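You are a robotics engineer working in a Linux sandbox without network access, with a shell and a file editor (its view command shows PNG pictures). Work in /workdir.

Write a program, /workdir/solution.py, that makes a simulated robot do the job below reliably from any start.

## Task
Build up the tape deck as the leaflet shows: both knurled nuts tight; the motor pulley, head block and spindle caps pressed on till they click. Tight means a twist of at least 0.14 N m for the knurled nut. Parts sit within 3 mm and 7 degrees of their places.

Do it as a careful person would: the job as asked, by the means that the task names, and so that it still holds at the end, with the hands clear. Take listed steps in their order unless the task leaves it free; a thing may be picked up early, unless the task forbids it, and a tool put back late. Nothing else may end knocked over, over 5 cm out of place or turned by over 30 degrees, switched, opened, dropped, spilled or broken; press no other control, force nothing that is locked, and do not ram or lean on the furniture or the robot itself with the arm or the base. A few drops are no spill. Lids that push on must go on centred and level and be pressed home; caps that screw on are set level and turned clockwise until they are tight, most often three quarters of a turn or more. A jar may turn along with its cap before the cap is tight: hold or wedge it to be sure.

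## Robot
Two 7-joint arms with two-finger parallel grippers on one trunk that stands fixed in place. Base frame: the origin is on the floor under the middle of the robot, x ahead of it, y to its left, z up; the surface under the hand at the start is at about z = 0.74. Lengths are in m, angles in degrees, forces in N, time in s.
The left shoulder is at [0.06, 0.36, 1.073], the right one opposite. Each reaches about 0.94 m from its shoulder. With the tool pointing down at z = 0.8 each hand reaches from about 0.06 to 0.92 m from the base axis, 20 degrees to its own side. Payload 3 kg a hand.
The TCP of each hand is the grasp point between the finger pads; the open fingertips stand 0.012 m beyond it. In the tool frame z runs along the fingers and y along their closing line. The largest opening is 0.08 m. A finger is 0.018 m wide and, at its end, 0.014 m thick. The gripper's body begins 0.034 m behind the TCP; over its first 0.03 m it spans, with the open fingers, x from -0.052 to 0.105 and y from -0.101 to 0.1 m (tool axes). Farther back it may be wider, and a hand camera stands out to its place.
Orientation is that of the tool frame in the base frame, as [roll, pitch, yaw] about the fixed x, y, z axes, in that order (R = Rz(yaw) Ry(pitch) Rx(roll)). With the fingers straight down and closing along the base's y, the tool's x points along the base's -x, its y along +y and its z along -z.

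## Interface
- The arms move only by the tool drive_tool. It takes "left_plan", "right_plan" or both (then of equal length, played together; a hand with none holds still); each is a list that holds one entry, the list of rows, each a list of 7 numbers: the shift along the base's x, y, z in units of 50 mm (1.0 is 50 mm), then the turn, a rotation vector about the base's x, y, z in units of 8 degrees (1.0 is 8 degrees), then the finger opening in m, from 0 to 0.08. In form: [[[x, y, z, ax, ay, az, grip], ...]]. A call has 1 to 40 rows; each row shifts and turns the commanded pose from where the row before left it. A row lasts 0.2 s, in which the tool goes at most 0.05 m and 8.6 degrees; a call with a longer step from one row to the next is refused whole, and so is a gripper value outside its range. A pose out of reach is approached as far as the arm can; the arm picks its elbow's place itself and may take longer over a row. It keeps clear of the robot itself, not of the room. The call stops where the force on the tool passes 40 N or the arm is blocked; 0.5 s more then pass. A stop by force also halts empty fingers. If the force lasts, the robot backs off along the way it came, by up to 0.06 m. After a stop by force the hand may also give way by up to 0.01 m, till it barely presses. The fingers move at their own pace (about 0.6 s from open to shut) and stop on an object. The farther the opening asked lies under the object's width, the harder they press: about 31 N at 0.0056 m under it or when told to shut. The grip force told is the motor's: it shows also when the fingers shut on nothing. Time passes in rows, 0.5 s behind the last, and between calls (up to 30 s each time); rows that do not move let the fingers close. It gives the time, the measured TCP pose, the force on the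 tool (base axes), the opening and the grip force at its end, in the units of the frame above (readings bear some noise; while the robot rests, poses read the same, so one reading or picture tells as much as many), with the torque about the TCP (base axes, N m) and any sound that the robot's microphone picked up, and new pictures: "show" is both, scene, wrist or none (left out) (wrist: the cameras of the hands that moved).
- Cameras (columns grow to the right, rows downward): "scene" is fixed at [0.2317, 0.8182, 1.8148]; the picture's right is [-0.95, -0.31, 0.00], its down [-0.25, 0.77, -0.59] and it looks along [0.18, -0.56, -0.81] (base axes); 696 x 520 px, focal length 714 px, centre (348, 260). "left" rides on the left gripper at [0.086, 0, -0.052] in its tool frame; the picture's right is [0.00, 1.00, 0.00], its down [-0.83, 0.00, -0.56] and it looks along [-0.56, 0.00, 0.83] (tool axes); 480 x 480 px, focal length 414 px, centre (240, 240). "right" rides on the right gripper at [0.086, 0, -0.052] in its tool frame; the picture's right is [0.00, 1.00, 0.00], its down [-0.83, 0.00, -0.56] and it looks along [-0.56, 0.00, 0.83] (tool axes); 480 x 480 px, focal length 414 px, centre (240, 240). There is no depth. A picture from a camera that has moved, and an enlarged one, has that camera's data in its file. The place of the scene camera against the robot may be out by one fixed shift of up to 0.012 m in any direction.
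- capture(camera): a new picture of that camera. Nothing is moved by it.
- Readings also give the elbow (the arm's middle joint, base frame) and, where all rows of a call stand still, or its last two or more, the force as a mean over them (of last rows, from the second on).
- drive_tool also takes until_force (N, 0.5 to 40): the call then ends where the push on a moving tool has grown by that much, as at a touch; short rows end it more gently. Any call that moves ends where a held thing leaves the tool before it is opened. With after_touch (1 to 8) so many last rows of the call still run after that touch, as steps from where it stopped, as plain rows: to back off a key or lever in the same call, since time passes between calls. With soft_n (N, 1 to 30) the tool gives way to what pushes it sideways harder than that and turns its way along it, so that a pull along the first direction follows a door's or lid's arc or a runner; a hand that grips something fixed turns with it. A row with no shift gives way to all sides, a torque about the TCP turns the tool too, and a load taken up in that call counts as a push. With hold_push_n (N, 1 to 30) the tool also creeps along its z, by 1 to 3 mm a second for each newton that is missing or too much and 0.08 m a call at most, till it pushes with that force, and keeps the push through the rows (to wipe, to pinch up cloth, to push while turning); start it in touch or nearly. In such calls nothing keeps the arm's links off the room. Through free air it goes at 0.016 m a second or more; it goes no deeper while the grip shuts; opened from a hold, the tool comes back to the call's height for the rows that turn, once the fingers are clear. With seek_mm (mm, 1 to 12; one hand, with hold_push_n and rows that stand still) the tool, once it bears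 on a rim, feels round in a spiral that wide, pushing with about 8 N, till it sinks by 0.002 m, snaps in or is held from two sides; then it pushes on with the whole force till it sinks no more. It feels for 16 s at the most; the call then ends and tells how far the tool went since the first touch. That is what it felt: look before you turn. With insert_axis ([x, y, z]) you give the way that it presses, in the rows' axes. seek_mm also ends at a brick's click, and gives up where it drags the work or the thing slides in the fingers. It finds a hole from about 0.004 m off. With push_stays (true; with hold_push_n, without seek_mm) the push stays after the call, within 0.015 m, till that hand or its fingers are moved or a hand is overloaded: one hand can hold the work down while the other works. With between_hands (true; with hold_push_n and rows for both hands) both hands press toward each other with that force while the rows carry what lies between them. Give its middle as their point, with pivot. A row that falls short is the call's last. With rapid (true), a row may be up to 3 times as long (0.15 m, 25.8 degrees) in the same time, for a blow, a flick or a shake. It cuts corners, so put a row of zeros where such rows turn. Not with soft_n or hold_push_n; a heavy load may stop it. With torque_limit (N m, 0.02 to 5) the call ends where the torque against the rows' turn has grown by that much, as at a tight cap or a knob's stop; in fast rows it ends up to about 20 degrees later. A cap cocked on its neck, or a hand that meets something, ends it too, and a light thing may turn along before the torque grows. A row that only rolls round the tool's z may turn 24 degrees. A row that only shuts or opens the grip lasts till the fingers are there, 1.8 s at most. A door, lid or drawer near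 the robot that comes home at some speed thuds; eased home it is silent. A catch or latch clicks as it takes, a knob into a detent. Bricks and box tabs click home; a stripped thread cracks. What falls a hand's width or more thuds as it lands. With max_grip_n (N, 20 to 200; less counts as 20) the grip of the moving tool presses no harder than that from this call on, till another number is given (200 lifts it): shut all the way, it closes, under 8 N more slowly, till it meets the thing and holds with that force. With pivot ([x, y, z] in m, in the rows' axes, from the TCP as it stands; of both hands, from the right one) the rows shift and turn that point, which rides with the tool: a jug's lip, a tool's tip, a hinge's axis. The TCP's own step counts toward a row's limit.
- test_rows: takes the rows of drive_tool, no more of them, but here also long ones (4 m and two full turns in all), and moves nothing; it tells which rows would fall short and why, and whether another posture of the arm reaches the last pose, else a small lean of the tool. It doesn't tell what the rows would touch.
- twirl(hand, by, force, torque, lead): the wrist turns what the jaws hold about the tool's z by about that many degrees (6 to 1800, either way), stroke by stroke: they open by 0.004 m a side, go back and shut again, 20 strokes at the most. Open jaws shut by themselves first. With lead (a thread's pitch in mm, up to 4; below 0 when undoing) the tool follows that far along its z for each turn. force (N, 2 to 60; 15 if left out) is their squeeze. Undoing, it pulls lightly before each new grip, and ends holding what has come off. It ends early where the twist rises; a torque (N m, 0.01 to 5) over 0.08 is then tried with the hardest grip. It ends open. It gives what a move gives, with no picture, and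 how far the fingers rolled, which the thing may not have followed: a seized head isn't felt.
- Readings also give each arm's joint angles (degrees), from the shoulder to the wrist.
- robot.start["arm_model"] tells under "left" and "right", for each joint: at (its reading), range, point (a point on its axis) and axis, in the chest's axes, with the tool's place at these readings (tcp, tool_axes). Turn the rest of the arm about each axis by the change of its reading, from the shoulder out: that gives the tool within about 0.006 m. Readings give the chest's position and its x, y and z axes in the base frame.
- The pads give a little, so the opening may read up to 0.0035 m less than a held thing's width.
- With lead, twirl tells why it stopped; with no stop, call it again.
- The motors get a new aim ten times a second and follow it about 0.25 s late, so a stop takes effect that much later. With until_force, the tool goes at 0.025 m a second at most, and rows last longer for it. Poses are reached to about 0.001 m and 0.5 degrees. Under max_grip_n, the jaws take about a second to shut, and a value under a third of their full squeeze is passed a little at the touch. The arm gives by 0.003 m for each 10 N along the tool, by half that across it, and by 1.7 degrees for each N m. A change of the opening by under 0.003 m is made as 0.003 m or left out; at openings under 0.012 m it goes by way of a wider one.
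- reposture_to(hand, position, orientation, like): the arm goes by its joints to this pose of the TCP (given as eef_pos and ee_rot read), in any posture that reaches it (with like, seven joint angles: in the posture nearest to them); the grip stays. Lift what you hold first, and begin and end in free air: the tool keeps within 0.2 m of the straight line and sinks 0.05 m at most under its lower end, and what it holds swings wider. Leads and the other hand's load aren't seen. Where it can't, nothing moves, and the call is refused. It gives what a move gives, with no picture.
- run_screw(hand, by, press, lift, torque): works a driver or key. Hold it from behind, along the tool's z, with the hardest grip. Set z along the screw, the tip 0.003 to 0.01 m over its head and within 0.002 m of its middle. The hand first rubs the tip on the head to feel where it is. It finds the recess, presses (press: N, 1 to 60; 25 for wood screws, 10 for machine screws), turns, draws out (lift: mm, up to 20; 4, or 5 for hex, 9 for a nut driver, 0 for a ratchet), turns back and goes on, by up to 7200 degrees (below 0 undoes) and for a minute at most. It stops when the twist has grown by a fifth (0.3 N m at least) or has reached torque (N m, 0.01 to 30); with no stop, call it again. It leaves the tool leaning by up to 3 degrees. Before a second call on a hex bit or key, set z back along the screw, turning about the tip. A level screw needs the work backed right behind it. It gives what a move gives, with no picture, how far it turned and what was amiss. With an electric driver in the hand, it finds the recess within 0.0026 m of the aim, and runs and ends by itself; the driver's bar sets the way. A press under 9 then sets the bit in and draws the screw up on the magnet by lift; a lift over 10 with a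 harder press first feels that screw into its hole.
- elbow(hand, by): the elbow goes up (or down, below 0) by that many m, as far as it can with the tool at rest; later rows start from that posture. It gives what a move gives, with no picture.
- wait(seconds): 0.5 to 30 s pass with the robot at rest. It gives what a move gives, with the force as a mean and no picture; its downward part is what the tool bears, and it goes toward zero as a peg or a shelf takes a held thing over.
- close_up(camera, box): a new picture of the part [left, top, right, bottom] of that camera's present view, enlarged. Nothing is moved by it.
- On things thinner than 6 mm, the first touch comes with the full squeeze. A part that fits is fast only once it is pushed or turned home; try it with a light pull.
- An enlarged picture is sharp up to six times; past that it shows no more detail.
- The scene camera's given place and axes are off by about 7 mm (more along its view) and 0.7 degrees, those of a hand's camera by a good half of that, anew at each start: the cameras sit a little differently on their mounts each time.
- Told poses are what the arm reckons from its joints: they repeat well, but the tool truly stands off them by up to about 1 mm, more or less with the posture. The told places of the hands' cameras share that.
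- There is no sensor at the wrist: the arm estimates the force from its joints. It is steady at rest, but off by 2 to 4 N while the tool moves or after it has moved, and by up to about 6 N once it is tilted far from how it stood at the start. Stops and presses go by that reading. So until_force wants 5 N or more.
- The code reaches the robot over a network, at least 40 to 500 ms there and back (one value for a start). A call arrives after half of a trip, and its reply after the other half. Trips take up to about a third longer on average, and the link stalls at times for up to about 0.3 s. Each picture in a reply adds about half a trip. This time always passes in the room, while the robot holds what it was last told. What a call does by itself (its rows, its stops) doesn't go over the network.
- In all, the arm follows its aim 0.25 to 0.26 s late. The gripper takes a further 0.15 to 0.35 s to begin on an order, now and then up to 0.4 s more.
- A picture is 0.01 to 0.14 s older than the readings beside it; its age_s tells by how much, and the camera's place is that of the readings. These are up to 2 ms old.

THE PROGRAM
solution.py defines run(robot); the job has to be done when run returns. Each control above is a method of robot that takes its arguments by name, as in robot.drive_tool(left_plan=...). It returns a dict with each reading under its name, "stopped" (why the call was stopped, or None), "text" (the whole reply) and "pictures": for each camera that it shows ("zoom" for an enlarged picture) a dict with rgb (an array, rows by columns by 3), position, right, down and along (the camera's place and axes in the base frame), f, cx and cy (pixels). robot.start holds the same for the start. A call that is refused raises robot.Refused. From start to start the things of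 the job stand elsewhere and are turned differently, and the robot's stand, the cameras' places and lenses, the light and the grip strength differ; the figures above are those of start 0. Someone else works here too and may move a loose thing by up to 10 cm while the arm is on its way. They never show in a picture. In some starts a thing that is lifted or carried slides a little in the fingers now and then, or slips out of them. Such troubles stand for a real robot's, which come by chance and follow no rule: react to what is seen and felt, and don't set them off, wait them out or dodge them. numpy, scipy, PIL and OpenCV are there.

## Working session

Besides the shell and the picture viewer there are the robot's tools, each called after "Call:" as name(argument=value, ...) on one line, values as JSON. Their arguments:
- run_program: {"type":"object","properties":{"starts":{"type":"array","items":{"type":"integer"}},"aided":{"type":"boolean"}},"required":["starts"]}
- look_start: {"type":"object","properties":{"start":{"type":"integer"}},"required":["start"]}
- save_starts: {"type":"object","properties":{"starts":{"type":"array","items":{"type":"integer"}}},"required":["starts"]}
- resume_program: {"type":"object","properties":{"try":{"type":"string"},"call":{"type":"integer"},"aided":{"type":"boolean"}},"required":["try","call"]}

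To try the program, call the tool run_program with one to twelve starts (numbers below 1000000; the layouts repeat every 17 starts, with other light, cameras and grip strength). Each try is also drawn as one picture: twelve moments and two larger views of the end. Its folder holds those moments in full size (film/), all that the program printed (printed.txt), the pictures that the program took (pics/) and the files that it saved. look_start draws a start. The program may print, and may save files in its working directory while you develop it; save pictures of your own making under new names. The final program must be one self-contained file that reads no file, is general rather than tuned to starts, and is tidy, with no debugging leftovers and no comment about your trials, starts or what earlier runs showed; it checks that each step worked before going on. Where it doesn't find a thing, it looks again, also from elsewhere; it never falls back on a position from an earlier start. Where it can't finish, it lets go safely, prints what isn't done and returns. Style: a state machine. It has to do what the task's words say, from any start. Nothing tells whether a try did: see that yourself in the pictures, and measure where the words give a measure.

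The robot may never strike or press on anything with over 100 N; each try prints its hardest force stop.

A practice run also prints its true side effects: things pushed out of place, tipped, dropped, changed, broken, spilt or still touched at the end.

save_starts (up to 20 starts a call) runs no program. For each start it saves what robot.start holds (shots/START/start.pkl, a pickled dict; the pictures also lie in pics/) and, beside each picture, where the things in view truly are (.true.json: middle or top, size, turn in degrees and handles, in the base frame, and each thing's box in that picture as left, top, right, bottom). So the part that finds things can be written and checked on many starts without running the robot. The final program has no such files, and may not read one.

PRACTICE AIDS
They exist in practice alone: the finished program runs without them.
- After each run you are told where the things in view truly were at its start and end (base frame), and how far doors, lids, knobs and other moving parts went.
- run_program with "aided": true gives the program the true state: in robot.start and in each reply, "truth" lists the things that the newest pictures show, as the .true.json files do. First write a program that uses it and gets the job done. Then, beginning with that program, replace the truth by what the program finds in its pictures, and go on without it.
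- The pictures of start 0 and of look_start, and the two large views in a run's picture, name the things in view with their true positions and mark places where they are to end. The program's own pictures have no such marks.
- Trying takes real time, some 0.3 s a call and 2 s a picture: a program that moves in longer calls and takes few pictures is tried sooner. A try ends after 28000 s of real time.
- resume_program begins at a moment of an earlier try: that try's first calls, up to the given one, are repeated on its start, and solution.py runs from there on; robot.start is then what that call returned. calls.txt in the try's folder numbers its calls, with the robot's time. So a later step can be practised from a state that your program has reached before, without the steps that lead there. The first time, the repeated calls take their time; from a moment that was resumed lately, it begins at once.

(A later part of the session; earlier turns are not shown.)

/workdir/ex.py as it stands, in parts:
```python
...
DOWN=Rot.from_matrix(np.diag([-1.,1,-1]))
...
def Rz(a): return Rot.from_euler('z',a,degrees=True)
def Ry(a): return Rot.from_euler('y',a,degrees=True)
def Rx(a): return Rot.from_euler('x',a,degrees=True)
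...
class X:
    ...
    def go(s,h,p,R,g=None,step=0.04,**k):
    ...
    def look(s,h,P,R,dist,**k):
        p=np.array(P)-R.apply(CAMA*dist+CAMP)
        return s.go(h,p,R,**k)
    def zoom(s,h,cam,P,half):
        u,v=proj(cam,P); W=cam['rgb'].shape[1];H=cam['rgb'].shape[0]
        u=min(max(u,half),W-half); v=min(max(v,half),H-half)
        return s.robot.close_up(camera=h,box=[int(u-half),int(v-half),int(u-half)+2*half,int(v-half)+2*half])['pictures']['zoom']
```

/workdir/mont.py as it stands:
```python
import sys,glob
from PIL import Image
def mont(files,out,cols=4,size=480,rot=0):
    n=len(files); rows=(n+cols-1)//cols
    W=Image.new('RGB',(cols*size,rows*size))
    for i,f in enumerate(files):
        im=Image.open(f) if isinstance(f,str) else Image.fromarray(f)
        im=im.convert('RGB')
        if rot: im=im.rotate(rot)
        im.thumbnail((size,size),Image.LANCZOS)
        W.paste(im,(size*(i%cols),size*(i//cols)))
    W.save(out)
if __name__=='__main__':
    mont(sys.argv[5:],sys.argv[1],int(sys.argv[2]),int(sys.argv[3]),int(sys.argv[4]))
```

View /workdir/v/a.png

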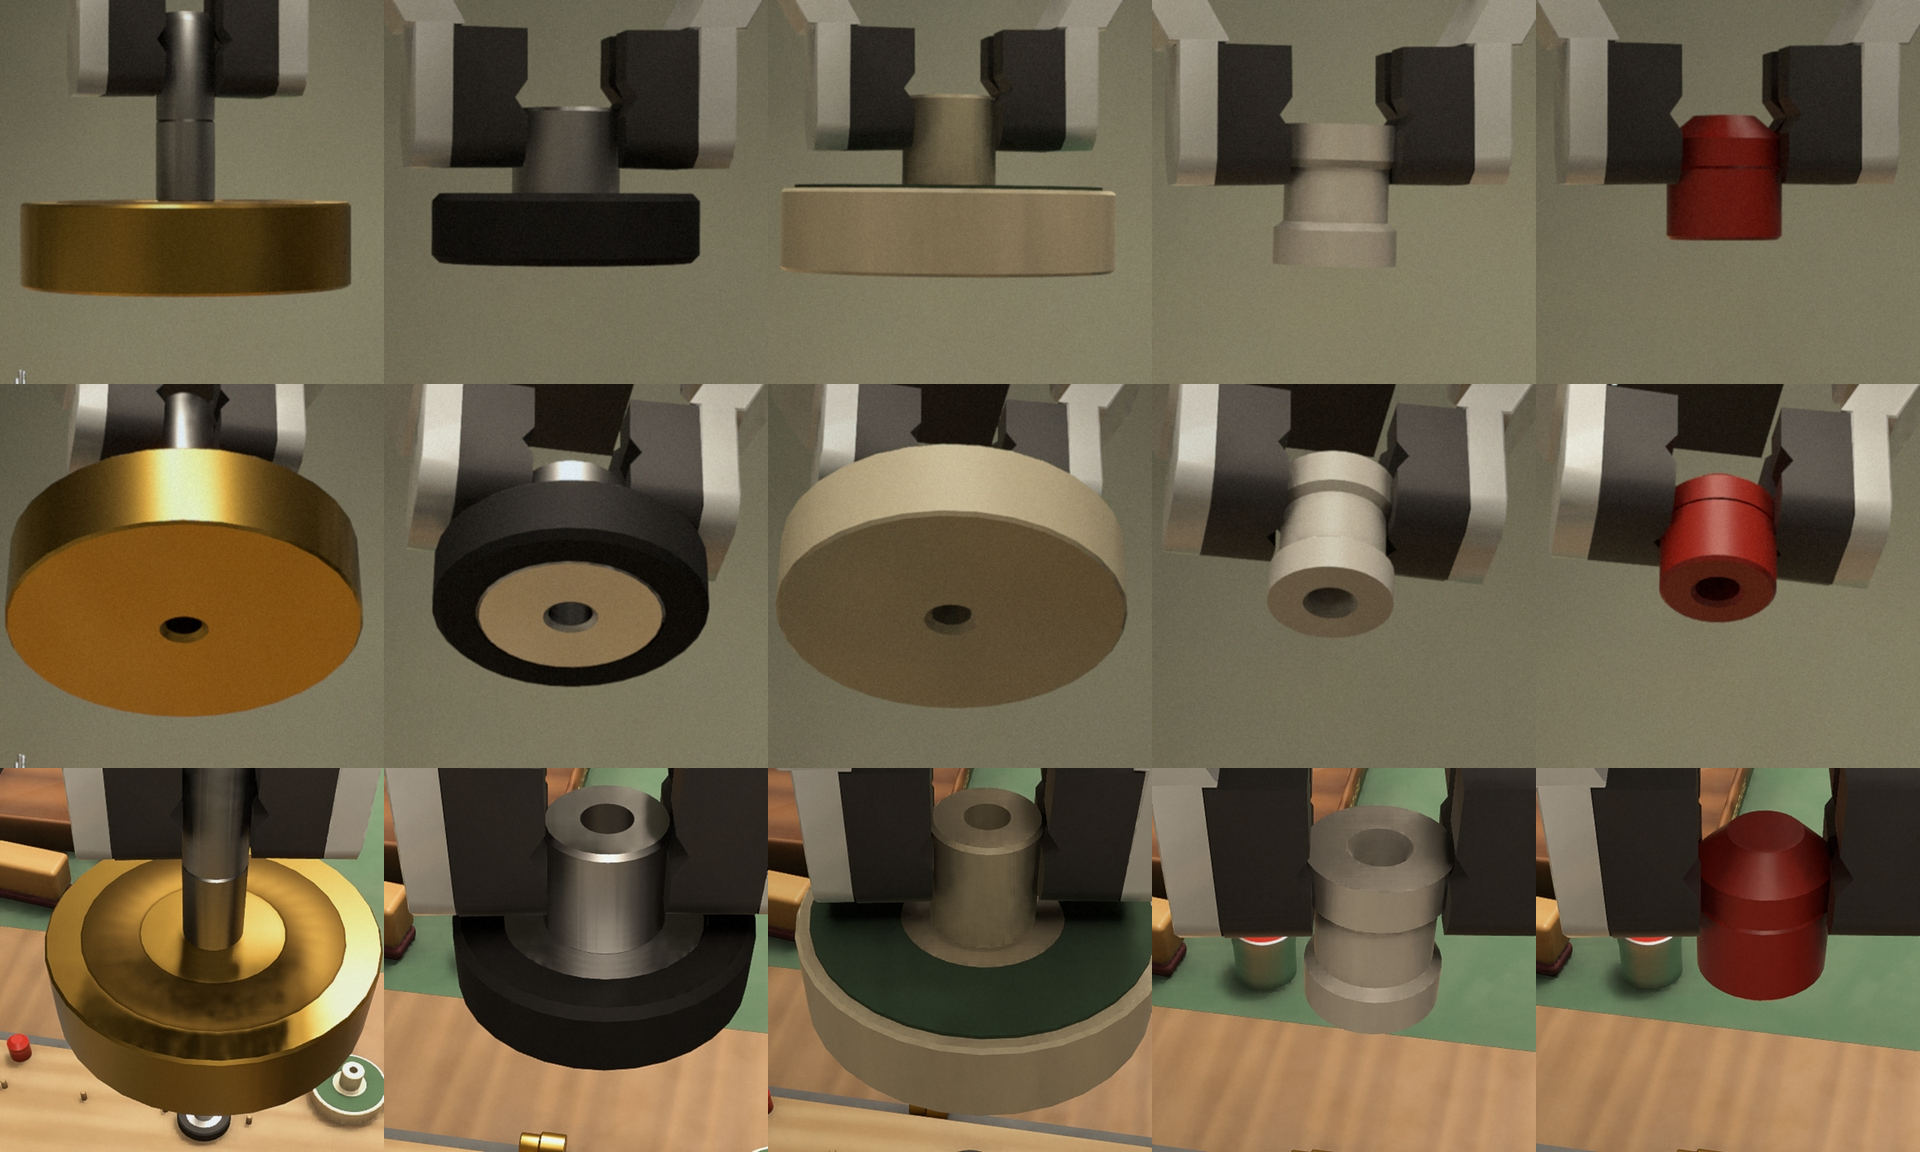

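```bash
cd /workdir; cat > solution.py <<'E'
import sys; sys.path.insert(0,'/workdir')
from ex import *
np.set_printoptions(precision=4,suppress=True,linewidth=200)
def run(robot):
    x=X(robot); D=[]
    T=robot.start['truth']
    def snap(h,P,half,tag):
        c=robot.capture(camera=h)['pictures'][h] if h not in x.r['pictures'] else x.r['pictures'][h]
        z=x.zoom(h,c,P,half) if half else c
        D.append(dict(tag=tag,cam=z,r={k:v for k,v in x.r.items() if k not in('pictures','truth')}))
    S=np.array([0.45,0.1,1.05])
    t=[t for t in T if t['name']=='motor pulley'][0]
    for tilt,yaw in ((34.2,0),(0,80),(0,-90)):
        x.look('right',t['centre'],Rz(yaw)*Ry(tilt)*DOWN,0.2,show='wrist'); snap('right',t['centre'],40,'pulley')
    x.go('right',[0.4,-0.3,1.05],DOWN)
    R=Rz(90)*Ry(-55.8)*DOWN
    x.look('right',S,R,0.26)
    done=set()
    for t in T:
        n=t['name']
        if n in done or t['tilt'] or n not in('knurled nut','pinch roller','head block','head plate'): continue
        done.add(n)
        c=np.array(t['centre']); top=t['foot_top_z'][1]
        g=np.array([c[0],c[1],top-0.008+0.012]); Rg=DOWN; op=0.04
        if n=='head block': Rg=Rz(t['yaw']+90)*DOWN; op=0.06
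        if n=='head plate':
            g[2]=0.762+0.009; op=0.07
            for dx in (-0.07,0,0.07):
                x.look('left',c+[dx,0,-0.009],Ry(34.2)*DOWN,0.22,show='wrist'); snap('left',c+[dx,0,-0.009],100,'plate top')
        x.go('left',g+[0,0,0.06],Rg,g=op); x.go('left',g+[0,0,0.05],Rg)
        x.go('left',g,Rg,step=0.01)
        r=x.go('left',g,Rg,g=0.0); print(n,r['left_eef_pos'],r['left_grip_width'],r['left_grasp_force'],r['left_ft_force'])
        x.go('left',g+[0,0,0.08],Rg)
        if n=='head plate':
            r=x.go('left',S+[0,0.03,0.012],DOWN,show='wrist'); snap('right',S,200,n+' side'); snap('left',S,0,n+' own')
            r=x.go('left',S+[0,0.03,0.012],Rx(-30)*DOWN); snap('right',S,200,n+' under')
        else:
            r=x.go('left',S+[0,0,top-c[2]+0.004],Rz(90)*DOWN,show='wrist'); print(r['left_grip_width'],r['left_ft_force'])
            half=max(40,int(t['size'][0]*0.6*414/0.26))
            snap('right',S,half,n+' side'); snap('left',S,min(200,int(half*2.2)),n+' own')
            r=x.go('left',S+[0,0.005,top-c[2]+0.004],Rx(-35)*Rz(90)*DOWN)
            snap('right',S+[0,-0.004,0],half,n+' under')
            if n=='head block':
                r=x.go('left',S+[0,0,top-c[2]+0.004],Rz(0)*DOWN); snap('right',S,half,n+' end')
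                r=x.go('left',S+[0,0,top-c[2]+0.004],Rz(-90)*DOWN); snap('right',S,half,n+' back')
        x.go('left',g+[0,0,0.08],Rg); x.go('left',g+[0,0,0.01],Rg)
        r=x.go('left',g-[0,0,0.003],Rg,step=0.005,until_force=6); print(r['left_eef_pos'],r['left_ft_force'])
        x.go('left',r['left_eef_pos'],Rg,g=op); x.go('left',g+[0,0,0.08],Rg)
    pickle.dump(D,open('parts.pkl','wb'))
E
```

```text
(no output)
```

Call:
run_program(starts=[5], aided=true)

```text
start 5: the program crashed; ended at 87 s after 68 calls; force stops 2, the hardest at 52 N; side effects: td head is still touched; picture: runs/008_start5/film.png
truly, at the start (base frame, m): tape deck middle [0.575, 0.081, 0.785], turned 153.0 degrees; brass flywheel middle [0.438, -0.115, 0.773], turned 4.0 degrees; idler wheel middle [0.441, -0.176, 0.76], turned -95.0 degrees; reel table middle [0.526, -0.129, 0.763], turned -108.0 degrees; guide roller middle [0.548, -0.198, 0.759], turned -76.0 degrees; reel table middle [0.564, -0.251, 0.763], turned -85.0 degrees; guide roller middle [0.728, -0.103, 0.759], turned 3.0 degrees; head plate middle [0.565, 0.381, 0.775], turned 0.0 degrees; pinch roller middle [0.579, 0.328, 0.759], turned 155.0 degrees; motor pulley middle [0.685, -0.181, 0.758], turned 76.0 degrees; spindle cap middle [0.616, -0.181, 0.758], turned 131.0 degrees; spindle cap middle [0.579, -0.197, 0.758], turned 77.0 degrees; head block middle [0.708, 0.371, 0.76], turned 177.0 degrees; knurled nut middle [0.495, 0.264, 0.757], turned 119.0 degrees; knurled nut middle [0.691, 0.291, 0.757], turned -67.0 degrees; wheel board middle [0.59, -0.17, 0.748], turned -90.0 degrees
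truly, at the end (base frame, m): tape deck middle [0.575, 0.081, 0.785], turned 153.0 degrees; brass flywheel middle [0.438, -0.115, 0.773], turned 4.0 degrees; idler wheel middle [0.441, -0.176, 0.76], turned -95.0 degrees; reel table middle [0.526, -0.129, 0.763], turned -108.0 degrees; guide roller middle [0.548, -0.198, 0.759], turned -76.0 degrees; reel table middle [0.564, -0.251, 0.763], turned -85.0 degrees; guide roller middle [0.728, -0.103, 0.759], turned 3.0 degrees; head plate middle [0.577, 0.362, 0.775], turned -27.0 degrees; pinch roller middle [0.582, 0.318, 0.759], turned 142.0 degrees; motor pulley middle [0.685, -0.181, 0.758], turned 76.0 degrees; spindle cap middle [0.616, -0.181, 0.758], turned 131.0 degrees; spindle cap middle [0.579, -0.197, 0.758], turned 77.0 degrees; head block middle [0.447, 0.096, 1.052], turned -15.0 degrees; knurled nut middle [0.495, 0.264, 0.757], turned 119.0 degrees; knurled nut middle [0.691, 0.291, 0.757], turned -67.0 degrees; wheel board middle [0.59, -0.17, 0.748], turned -90.0 degrees
stopped stopped in row 1 (left hand): the force on the tool passed its limit at 52 N (the readings are from after the stop); the commanded pose is now the measured one
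head plate [0.5663, 0.3769, 0.7787] 0.0675 0.1 [3.0, 1.5, 0.6]
stopped stopped in row 2 (left hand): the force on the tool changed by as much as was asked; the commanded pose now lies on the row's line, as far along as the tool got
[0.5648, 0.3808, 0.7792] [1.6, 2.0, 0.5]
stopped stopped in row 1 (left hand): the force on the tool passed its limit at 42 N (the readings are from after the stop); the commanded pose is now the measured one
pinch roller [0.5795, 0.3226, 0.7804] 0.0082 0.0 [1.1, -1.4, 5.7]
0.0 [1.4, 0.8, 1.9]
stopped stopped in row 2 (left hand): the force on the tool changed by as much as was asked; the commanded pose now lies on the row's line, as far along as the tool got
[0.5788, 0.3284, 0.7803] [-1.1, -0.1, 0.4]
head block [0.7075, 0.3707, 0.7753] 0.0351 26.2 [1.5, 1.8, -0.9]
0.0351 [1.4, -0.4, -0.8]
Traceback (most recent call last):
  File "solution.py", line 47, in run
    r=x.go('left',g-[0,0,0.003],Rg,step=0.005,until_force=6); print(r['left_eef_pos'],r['left_ft_force'])
  File "/workdir/ex.py", line 20, in go
    s.r=s.robot.drive_tool(**{h+'_plan':[rows]},**k)
        ~~~~~~~~~~~~~~~~~~^^^^^^^^^^^^^^^^^^^^^^^^^^
Refused: the rows must be a list of 1 to 40 entries
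```

```bash
cd /workdir; sed -i "s/Rg=Rz(t\['yaw'\]+90)\*DOWN/Rg=Rz((t['yaw']+180)%180-90)*DOWN/; s/g\[2\]=0.762+0.009; op=0.07/g[2]=0.762+0.009; op=0.06; Rg=Rz(t['yaw'])*DOWN/" solution.py; sed -i "s/for tilt,yaw in ((34.2,0),(0,80),(0,-90))/for tilt,yaw in ((34.2,0),(0,70),(0,-40))/" solution.py; grep -n "Rg=" solution.py
```

```text
24:        g=np.array([c[0],c[1],top-0.008+0.012]); Rg=DOWN; op=0.04
25:        if n=='head block': Rg=Rz((t['yaw']+180)%180-90)*DOWN; op=0.06
27:            g[2]=0.762+0.009; op=0.06; Rg=Rz(t['yaw'])*DOWN
```

Call:
run_program(starts=[13], aided=true)

```text
start 13: the program ran to its end; ended at 115 s after 87 calls; force stops 4, the hardest at 53 N; side effects: none; picture: runs/009_start13/film.png
truly, at the start (base frame, m): tape deck middle [0.661, 0.187, 0.785], turned -90.0 degrees; brass flywheel middle [0.581, -0.013, 0.773], turned -67.0 degrees; idler wheel middle [0.665, -0.04, 0.76], turned -5.0 degrees; reel table middle [0.492, -0.096, 0.763], turned -60.0 degrees; guide roller middle [0.635, -0.088, 0.759], turned 176.0 degrees; reel table middle [0.729, 0.008, 0.763], turned 131.0 degrees; guide roller middle [0.62, -0.156, 0.747], turned 95.0 degrees; head plate middle [0.618, 0.465, 0.775], turned 5.0 degrees; pinch roller middle [0.757, 0.373, 0.759], turned -73.0 degrees; motor pulley middle [0.568, -0.076, 0.758], turned -118.0 degrees; spindle cap middle [0.768, -0.112, 0.758], turned 110.0 degrees; spindle cap middle [0.77, -0.056, 0.758], turned 151.0 degrees; head block middle [0.642, 0.377, 0.76], turned -89.0 degrees; knurled nut middle [0.745, 0.415, 0.757], turned -49.0 degrees; knurled nut middle [0.573, 0.342, 0.757], turned -62.0 degrees; wheel board middle [0.616, -0.049, 0.748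], turned -89.0 degrees
truly, at the end (base frame, m): tape deck middle [0.661, 0.187, 0.785], turned -90.0 degrees; brass flywheel middle [0.581, -0.013, 0.773], turned -67.0 degrees; idler wheel middle [0.665, -0.04, 0.76], turned -5.0 degrees; reel table middle [0.492, -0.096, 0.763], turned -60.0 degrees; guide roller middle [0.635, -0.088, 0.759], turned 176.0 degrees; reel table middle [0.729, 0.008, 0.763], turned 131.0 degrees; guide roller middle [0.62, -0.156, 0.747], turned 95.0 degrees; head plate middle [0.619, 0.466, 0.775], turned 5.0 degrees; pinch roller middle [0.758, 0.372, 0.759], turned -73.0 degrees; motor pulley middle [0.568, -0.076, 0.758], turned -118.0 degrees; spindle cap middle [0.768, -0.112, 0.758], turned 110.0 degrees; spindle cap middle [0.77, -0.056, 0.758], turned 151.0 degrees; head block middle [0.642, 0.377, 0.76], turned -89.0 degrees; knurled nut middle [0.745, 0.417, 0.757], turned -46.0 degrees; knurled nut middle [0.573, 0.342, 0.757], turned -62.0 degrees; deck parts board middle [0.621, 0.431, 0.751], turned -85.0 degrees
head plate [0.6185, 0.4652, 0.7709] 0.0435 42.3 [1.4, 0.9, -0.4]
stopped stopped in row 3 (left hand): the force on the tool changed by as much as was asked; the commanded pose now lies on the row's line, as far along as the tool got
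[0.6187, 0.4647, 0.7706] [0.3, 0.5, -0.1]
pinch roller [0.757, 0.3728, 0.7713] 0.0195 42.1 [2.0, -2.0, 6.5]
0.0195 [0.7, 1.1, -1.3]
stopped stopped in row 4 (left hand): the force on the tool changed by as much as was asked; the commanded pose now lies on the row's line, as far along as the tool got
[0.7566, 0.3724, 0.7715] [0.8, 1.3, 0.6]
stopped stopped in row 1 (left hand): the force on the tool passed its limit at 43 N (the readings are from after the stop); the commanded pose is now the measured one
head block [0.6465, 0.3723, 0.7854] 0.0 28.5 [1.0, 1.6, -1.0]
0.0 [1.1, 1.2, -0.9]
stopped stopped in row 2 (left hand): the force on the tool passed its limit at 40 N (the readings are from after the stop); the commanded pose is now the measured one
stopped stopped in row 2 (left hand): the force on the tool passed its limit at 40 N (the readings are from after the stop); the commanded pose is now the measured one
[0.6413, 0.3776, 0.79] [0.7, 0.4, -0.1]
stopped stopped in row 1 (left hand): the force on the tool passed its limit at 53 N (the readings are from after the stop); the commanded pose is now the measured one
knurled nut [0.747, 0.4131, 0.7773] 0.0189 5.2 [0.2, 0.6, -0.2]
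0.0 [1.4, 0.9, -0.9]
stopped stopped in row 2 (left hand): the force on the tool changed by as much as was asked; the commanded pose now lies on the row's line, as far along as the tool got
[0.7455, 0.4149, 0.7764] [0.8, 0.8, -0.8]
```

```bash
cd /workdir; ls runs/008_start5/pics/*zoom.png; python3 -c "
import pickle,numpy as np,glob
from PIL import Image
from mont import mont
D=pickle.load(open('runs/009_start13/parts.pkl','rb'))
print([(i,d['tag']) for i,d in enumerate(D)])
ims=[d['cam']['rgb'][::-1,::-1] for d in D[:12]]
f=sorted(glob.glob('runs/008_start5/pics/*zoom.png'))
ims+=[np.array(Image.open(g).convert('RGB'))[::-1,::-1] for g in f[-5:]]
ims+=[np.array(Image.open(g).convert('RGB'))[::-1,::-1] for g in f[:3]]
mont(ims,'v/a.png',5,384)
"
```

```text
runs/008_start5/pics/002_zoom.png
runs/008_start5/pics/005_zoom.png
runs/008_start5/pics/008_zoom.png
runs/008_start5/pics/013_zoom.png
runs/008_start5/pics/015_zoom.png
runs/008_start5/pics/017_zoom.png
runs/008_start5/pics/027_zoom.png
runs/008_start5/pics/030_zoom.png
runs/008_start5/pics/046_zoom.png
runs/008_start5/pics/047_zoom.png
runs/008_start5/pics/051_zoom.png
runs/008_start5/pics/068_zoom.png
runs/008_start5/pics/069_zoom.png
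runs/008_start5/pics/072_zoom.png
runs/008_start5/pics/075_zoom.png
runs/008_start5/pics/079_zoom.png
[(0, 'pulley'), (1, 'pulley'), (2, 'pulley'), (3, 'plate top'), (4, 'plate top'), (5, 'plate top'), (6, 'head plate side'), (7, 'head plate own'), (8, 'head plate under'), (9, 'pinch roller side'), (10, 'pinch roller own'), (11, 'pinch roller under'), (12, 'head block side'), (13, 'head block own'), (14, 'head block under'), (15, 'head block end'), (16, 'head block back'), (17, 'knurled nut side'), (18, 'knurled nut own'), (19, 'knurled nut under')]
```

View /workdir/v/a.png

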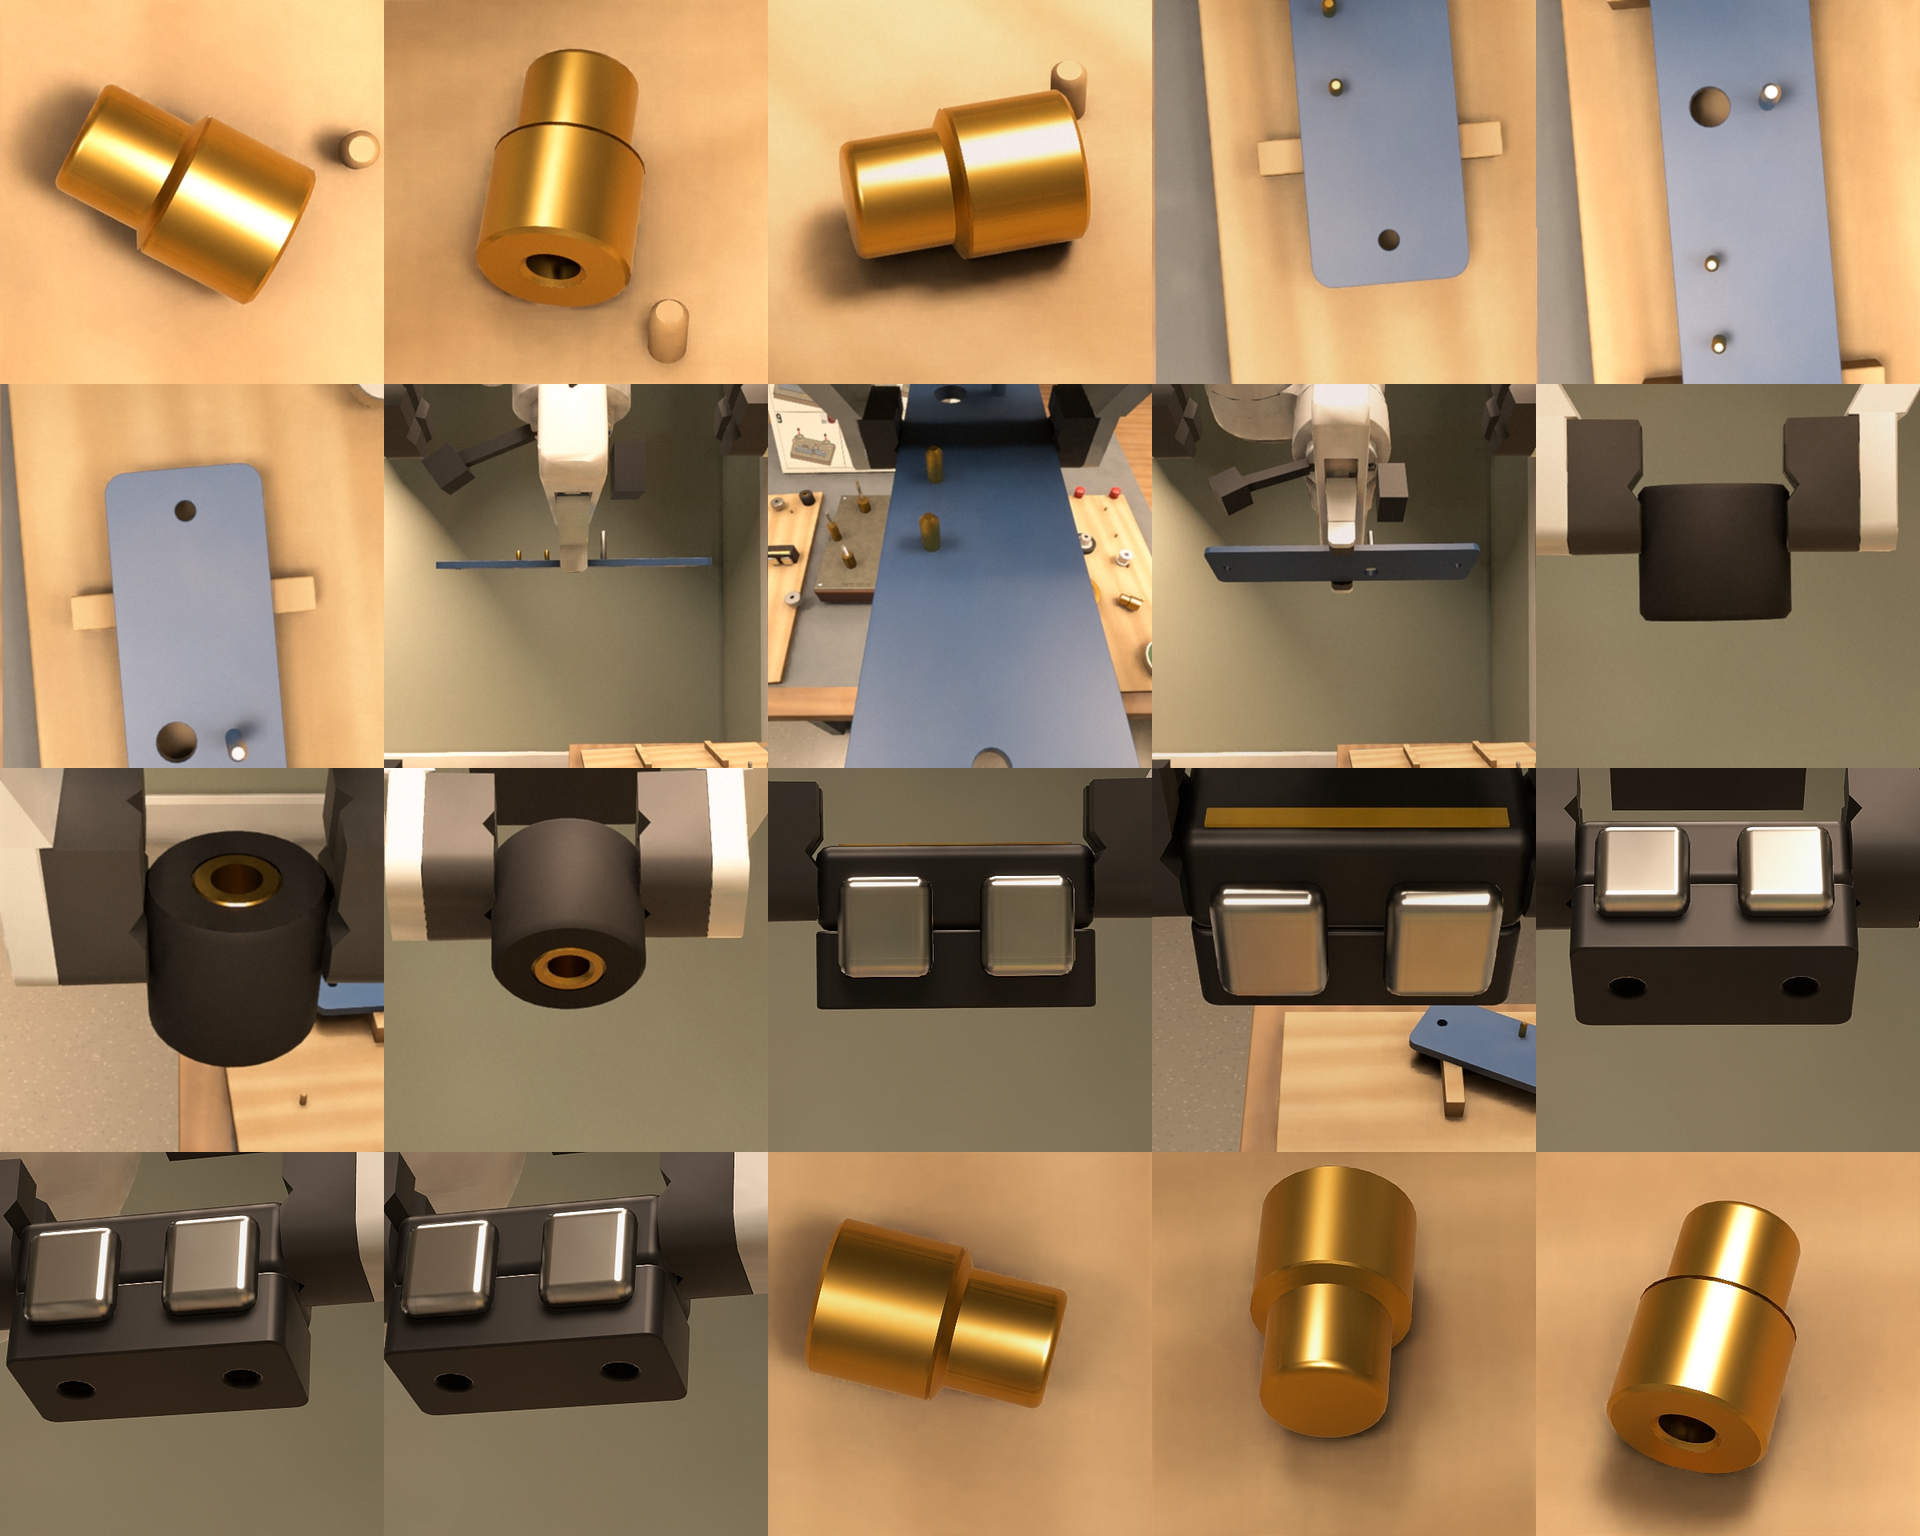

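```bash
cd /workdir
python3 -c "
import pickle,numpy as np
from ex import *
np.set_printoptions(precision=4,suppress=True,linewidth=200)
def show(c,p,e,tag):
    R=Rot.from_euler('xyz',e,degrees=True).as_matrix()
    print(tag,R.T@(c['position']-np.array(p))*1000,R.T@c['along'],R.T@c['right'],c['f'],c['cx'],c['cy'])
for s in range(4):
    d=pickle.load(open(f'shots/{s}/start.pkl','rb'))
    for h in('left','right'): show(d['pictures'][h],d[h+'_eef_pos'],d[h+'_ee_rot'],f'{s}{h}')
for d in pickle.load(open('runs/004_start16/deck.pkl','rb')): show(d['small'],d['pos'],d['rot'],'deck')
for d in pickle.load(open('runs/007_start6/parts.pkl','rb')):
    if 'own' in d['tag']: show(d['cam'],d['r']['right_eef_pos'],d['r']['right_ee_rot'],'own')
"; ls -l --time-style=full-iso runs/004_start16/pics | sed -n '2p;20p;60p;120p'; ls -l --time-style=full-iso runs/004_start16 runs/007_start6| grep -E "solution|film.png|printed"
```

```text
0left [ 85.8   0.7 -52.3] [-0.5623 -0.0013  0.8269] [-0.0011  1.      0.0008] 414.3 240.0 240.0
0right [ 85.6  -1.  -52.8] [-0.5627 -0.0004  0.8267] [-0.0003  1.      0.0003] 414.3 240.0 240.0
1left [ 84.2849   0.8    -48.553 ] [-0.5618  0.0022  0.8273] [ 0.      1.     -0.0026] 414.3 240.0 240.0
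1right [ 85.9  -0.1 -53.1] [-0.5615  0.0014  0.8275] [-0.      1.     -0.0016] 414.3 240.0 240.0
2left [ 85.7   0.2 -52.1] [-0.5618 -0.0017  0.8273] [-0.0016  1.      0.0009] 414.3 240.0 240.0
2right [ 86.1  -0.8 -52.6] [-0.5614 -0.0016  0.8275] [-0.001   1.      0.0013] 414.3 240.0 240.0
3left [ 86.2121  -0.7988 -52.3505] [-0.5615 -0.0012  0.8276] [-0.0014  1.      0.0005] 414.3 240.0 240.0
3right [ 87.1  -0.2 -52.9] [-0.5617  0.0001  0.8274] [-0.0003  1.     -0.0003] 414.3 240.0 240.0
deck [ 87.0754  -0.291  -51.8587] [-0.5634  0.0009  0.8262] [ 0.0008  1.     -0.0006] 414.3 240.0 240.0
deck [ 86.7999  -0.436  -51.9988] [-0.5625  0.002   0.8268] [ 0.001   1.     -0.0019] 414.3 240.0 240.0
deck [ 85.9643  -0.7756 -52.3549] [-0.5618  0.0006  0.8273] [ 0.0006  1.     -0.0003] 414.3 240.0 240.0
deck [ 86.1973  -0.4876 -52.4302] [-0.561   0.0004  0.8278] [ 0.0001  1.0001 -0.0003] 414.3 240.0 240.0
deck [ 86.9274   0.3405 -52.1663] [-0.5638  0.0008  0.8259] [ 0.0008  1.     -0.0005] 414.3 240.0 240.0
deck [ 86.6667   0.5538 -52.3568] [-0.5636  0.0004  0.8261] [0.0011 1.     0.0003] 414.3 240.0 240.0
own [ 85.8671   0.0813 -52.601 ] [-0.5619  0.0011  0.8272] [ 0.0006  1.     -0.0009] 872.3 244.2 48.4
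own [ 85.988   -0.5339 -52.501 ] [-0.5632  0.0021  0.8263] [ 0.0019  1.     -0.0012] 1130.0 248.2 -114.5
own [ 85.9192  -0.3231 -52.4995] [-0.5622  0.0024  0.8271] [ 0.0022  1.0001 -0.0013] 984.5 247.1 -45.1
own [ 85.821  -0.041 -52.7  ] [-0.5624  0.0008  0.8269] [0.002  0.9999 0.0003] 1130.0 242.7 -141.8
own [ 85.9896  -0.4178 -52.9994] [-0.5628  0.0013  0.8267] [ 0.0016  1.     -0.0005] 1130.0 240.0 -141.8
-rw-r--r-- 1 agent agent    193 1970-01-01 00:00:00.000000000 +0000 000_left.json
-rw-r--r-- 1 agent agent    198 1970-01-01 00:00:00.000000000 +0000 009_zoom.json
-rw-r--r-- 1 agent agent    200 1970-01-01 00:00:00.000000000 +0000 031_zoom.json
-rw-r--r-- 1 agent agent    205 1970-01-01 00:00:00.000000000 +0000 064_zoom.json
-rw-r--r-- 1 agent agent  1225156 1970-01-01 00:00:00.000000000 +0000 film.png
-rw-r--r-- 1 agent agent      984 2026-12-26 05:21:38.386072952 +0000 printed.txt
-rw-r--r-- 1 agent agent      895 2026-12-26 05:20:54.824271336 +0000 solution.py
-rw-r--r-- 1 agent agent  1382423 1970-01-01 00:00:00.000000000 +0000 film.png
-rw-r--r-- 1 agent agent     6003 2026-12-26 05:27:49.646090700 +0000 printed.txt
-rw-r--r-- 1 agent agent     2377 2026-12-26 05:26:20.959696545 +0000 solution.py
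```

```bash
cd /workdir; cat > t1.py <<'E'
import pickle,numpy as np,cv2
from ex import *
np.set_printoptions(precision=1,suppress=True,linewidth=200)
D=pickle.load(open('runs/004_start16/deck.pkl','rb')); c=D[1]['cam']
def ray(u,v): return c['along']+(u-c['cx'])/c['f']*c['right']+(v-c['cy'])/c['f']*c['down']
def onz(uv,z): d=ray(*uv); return c['position']+d*(z-c['position'][2])/d[2]
Rd=Rz(-91).as_matrix(); C=np.array([0.466,-0.032,0.74])
loc=lambda P:(P-C)@Rd*1000
for z in (0.77,0.772,0.775):
    print(z,[loc(onz(p,z)) for p in [(136,370),(1295,390),(1139,949),(276,935)]])
z=0.772
print([loc(onz(p,z)) for p in [(170,401), (1259,420), (1121,934), (295,921),(568,854), (691,855)]])
def h(P,uv):
    d=ray(*uv); t=((P[:2]-c['position'][:2])@d[:2])/(d[:2]@d[:2]); return (c['position'][2]+t*d[2]-0.74)*1000
for n,pts in dict(hexR=[(340,527),(317,568),(296,604)],hexL=[(1086,540),(1110,583),(1128,618)],fly=[(620,561),(620,565),(611,619)],idl=[(626,724),(625,731),(618,783)],mot=[(628,803),(628,808),(625,838)],gR=[(260,688),(228,748),(198,804)],gL=[(1161,703),(1191,763),(1220,820)],rR=[(404,857),(391,901),(359,1000)],rL=[(1013,866),(1025,911),(1053,1010)]).items():
    P=onz(pts[0],z); print(n,loc(P),[round(h(P,q),1) for q in pts[1:]])
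print('--- profiles')
import glob
def prof(cam,tag,thr=28):
    im=cam['rgb'].astype(float)
    return im
E
python3 t1.py; python3 -c "
import pickle,numpy as np,cv2
from PIL import Image
D=pickle.load(open('runs/007_start6/parts.pkl','rb'))
E=pickle.load(open('runs/009_start13/parts.pkl','rb'))
ims=[]
for d in [D[0],D[3],D[6],D[9],D[12],E[9]]:
    c=d['cam']; h='right' if d in D else 'left'
" 2>/dev/null; python3 - <<'E'
import pickle,numpy as np,cv2
from PIL import Image
D=pickle.load(open('/workdir/runs/007_start6/parts.pkl','rb'))
E=pickle.load(open('/workdir/runs/009_start13/parts.pkl','rb'))
ims=[]
for d,h in [(D[0],'right'),(D[3],'right'),(D[6],'right'),(D[9],'right'),(D[12],'right'),(E[9],'left')]:
    c=d['cam']; z=(np.array(d['r'][h+'_eef_pos'])-c['position'])@c['along']
    print(d['tag'],'mm/px',z/c['f']*1000)
    im=np.ascontiguousarray((255*(c['rgb'][::-1,::-1]/255.)**0.7).astype(np.uint8))
    for k in range(0,480,20):
        cv2.line(im,(k,0),(k,8 if k%100 else 16),(0,255,255),1); cv2.line(im,(0,k),(8 if k%100 else 16,k),(0,255,255),1)
    ims.append(im)
from mont import mont
mont(ims,'/workdir/v/a.png',3)
E
```

```text
0.77 [array([127.1, -79.9,  30. ]), array([-123.7,  -78.7,   30. ]), array([-123.6,   88.9,   30. ]), array([128.2,  86.7,  30. ])]
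0.772 [array([126.2, -80.6,  32. ]), array([-122.7,  -79.4,   32. ]), array([-122.6,   87. ,   32. ]), array([127.3,  84.8,  32. ])]
0.775 [array([124.7, -81.6,  35. ]), array([-121.3,  -80.4,   35. ]), array([-121.2,   84. ,   35. ]), array([125.8,  81.9,  35. ])]
[array([120.5, -73.8,  32. ]), array([-116.7,  -72.6,   32. ]), array([-116.3,   81.1,   32. ]), array([120.8,  79.2,  32. ]), array([41.3, 53.2, 32. ]), array([ 7.6, 53.1, 32. ])]
hexR [ 88.4 -44.4  32. ] [np.float64(52.3), np.float64(68.5)]
hexL [-84.  -43.3  32. ] [np.float64(53.3), np.float64(68.5)]
fly [ 24.2 -36.5  32. ] [np.float64(34.0), np.float64(59.5)]
idl [24.1  9.7 32. ] [np.float64(35.2), np.float64(57.0)]
mot [24.4 35.2 32. ] [np.float64(34.1), np.float64(46.6)]
gR [115.4   0.   32. ] [np.float64(57.6), np.float64(78.5)]
gL [-110.9    1.5   32. ] [np.float64(57.4), np.float64(78.6)]
rR [86.5 54.8 32. ] [np.float64(49.6), np.float64(84.5)]
rL [-81.4  55.9  32. ] [np.float64(50.0), np.float64(84.6)]
--- profiles
brass flywheel side mm/px 0.1362757517125974
idler wheel side mm/px 0.10486720836685441
reel table side mm/px 0.12078452606744691
guide roller side mm/px 0.10482710378117459
spindle cap side mm/px 0.10454567980691874
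pinch roller side mm/px 0.10436178600160902
```

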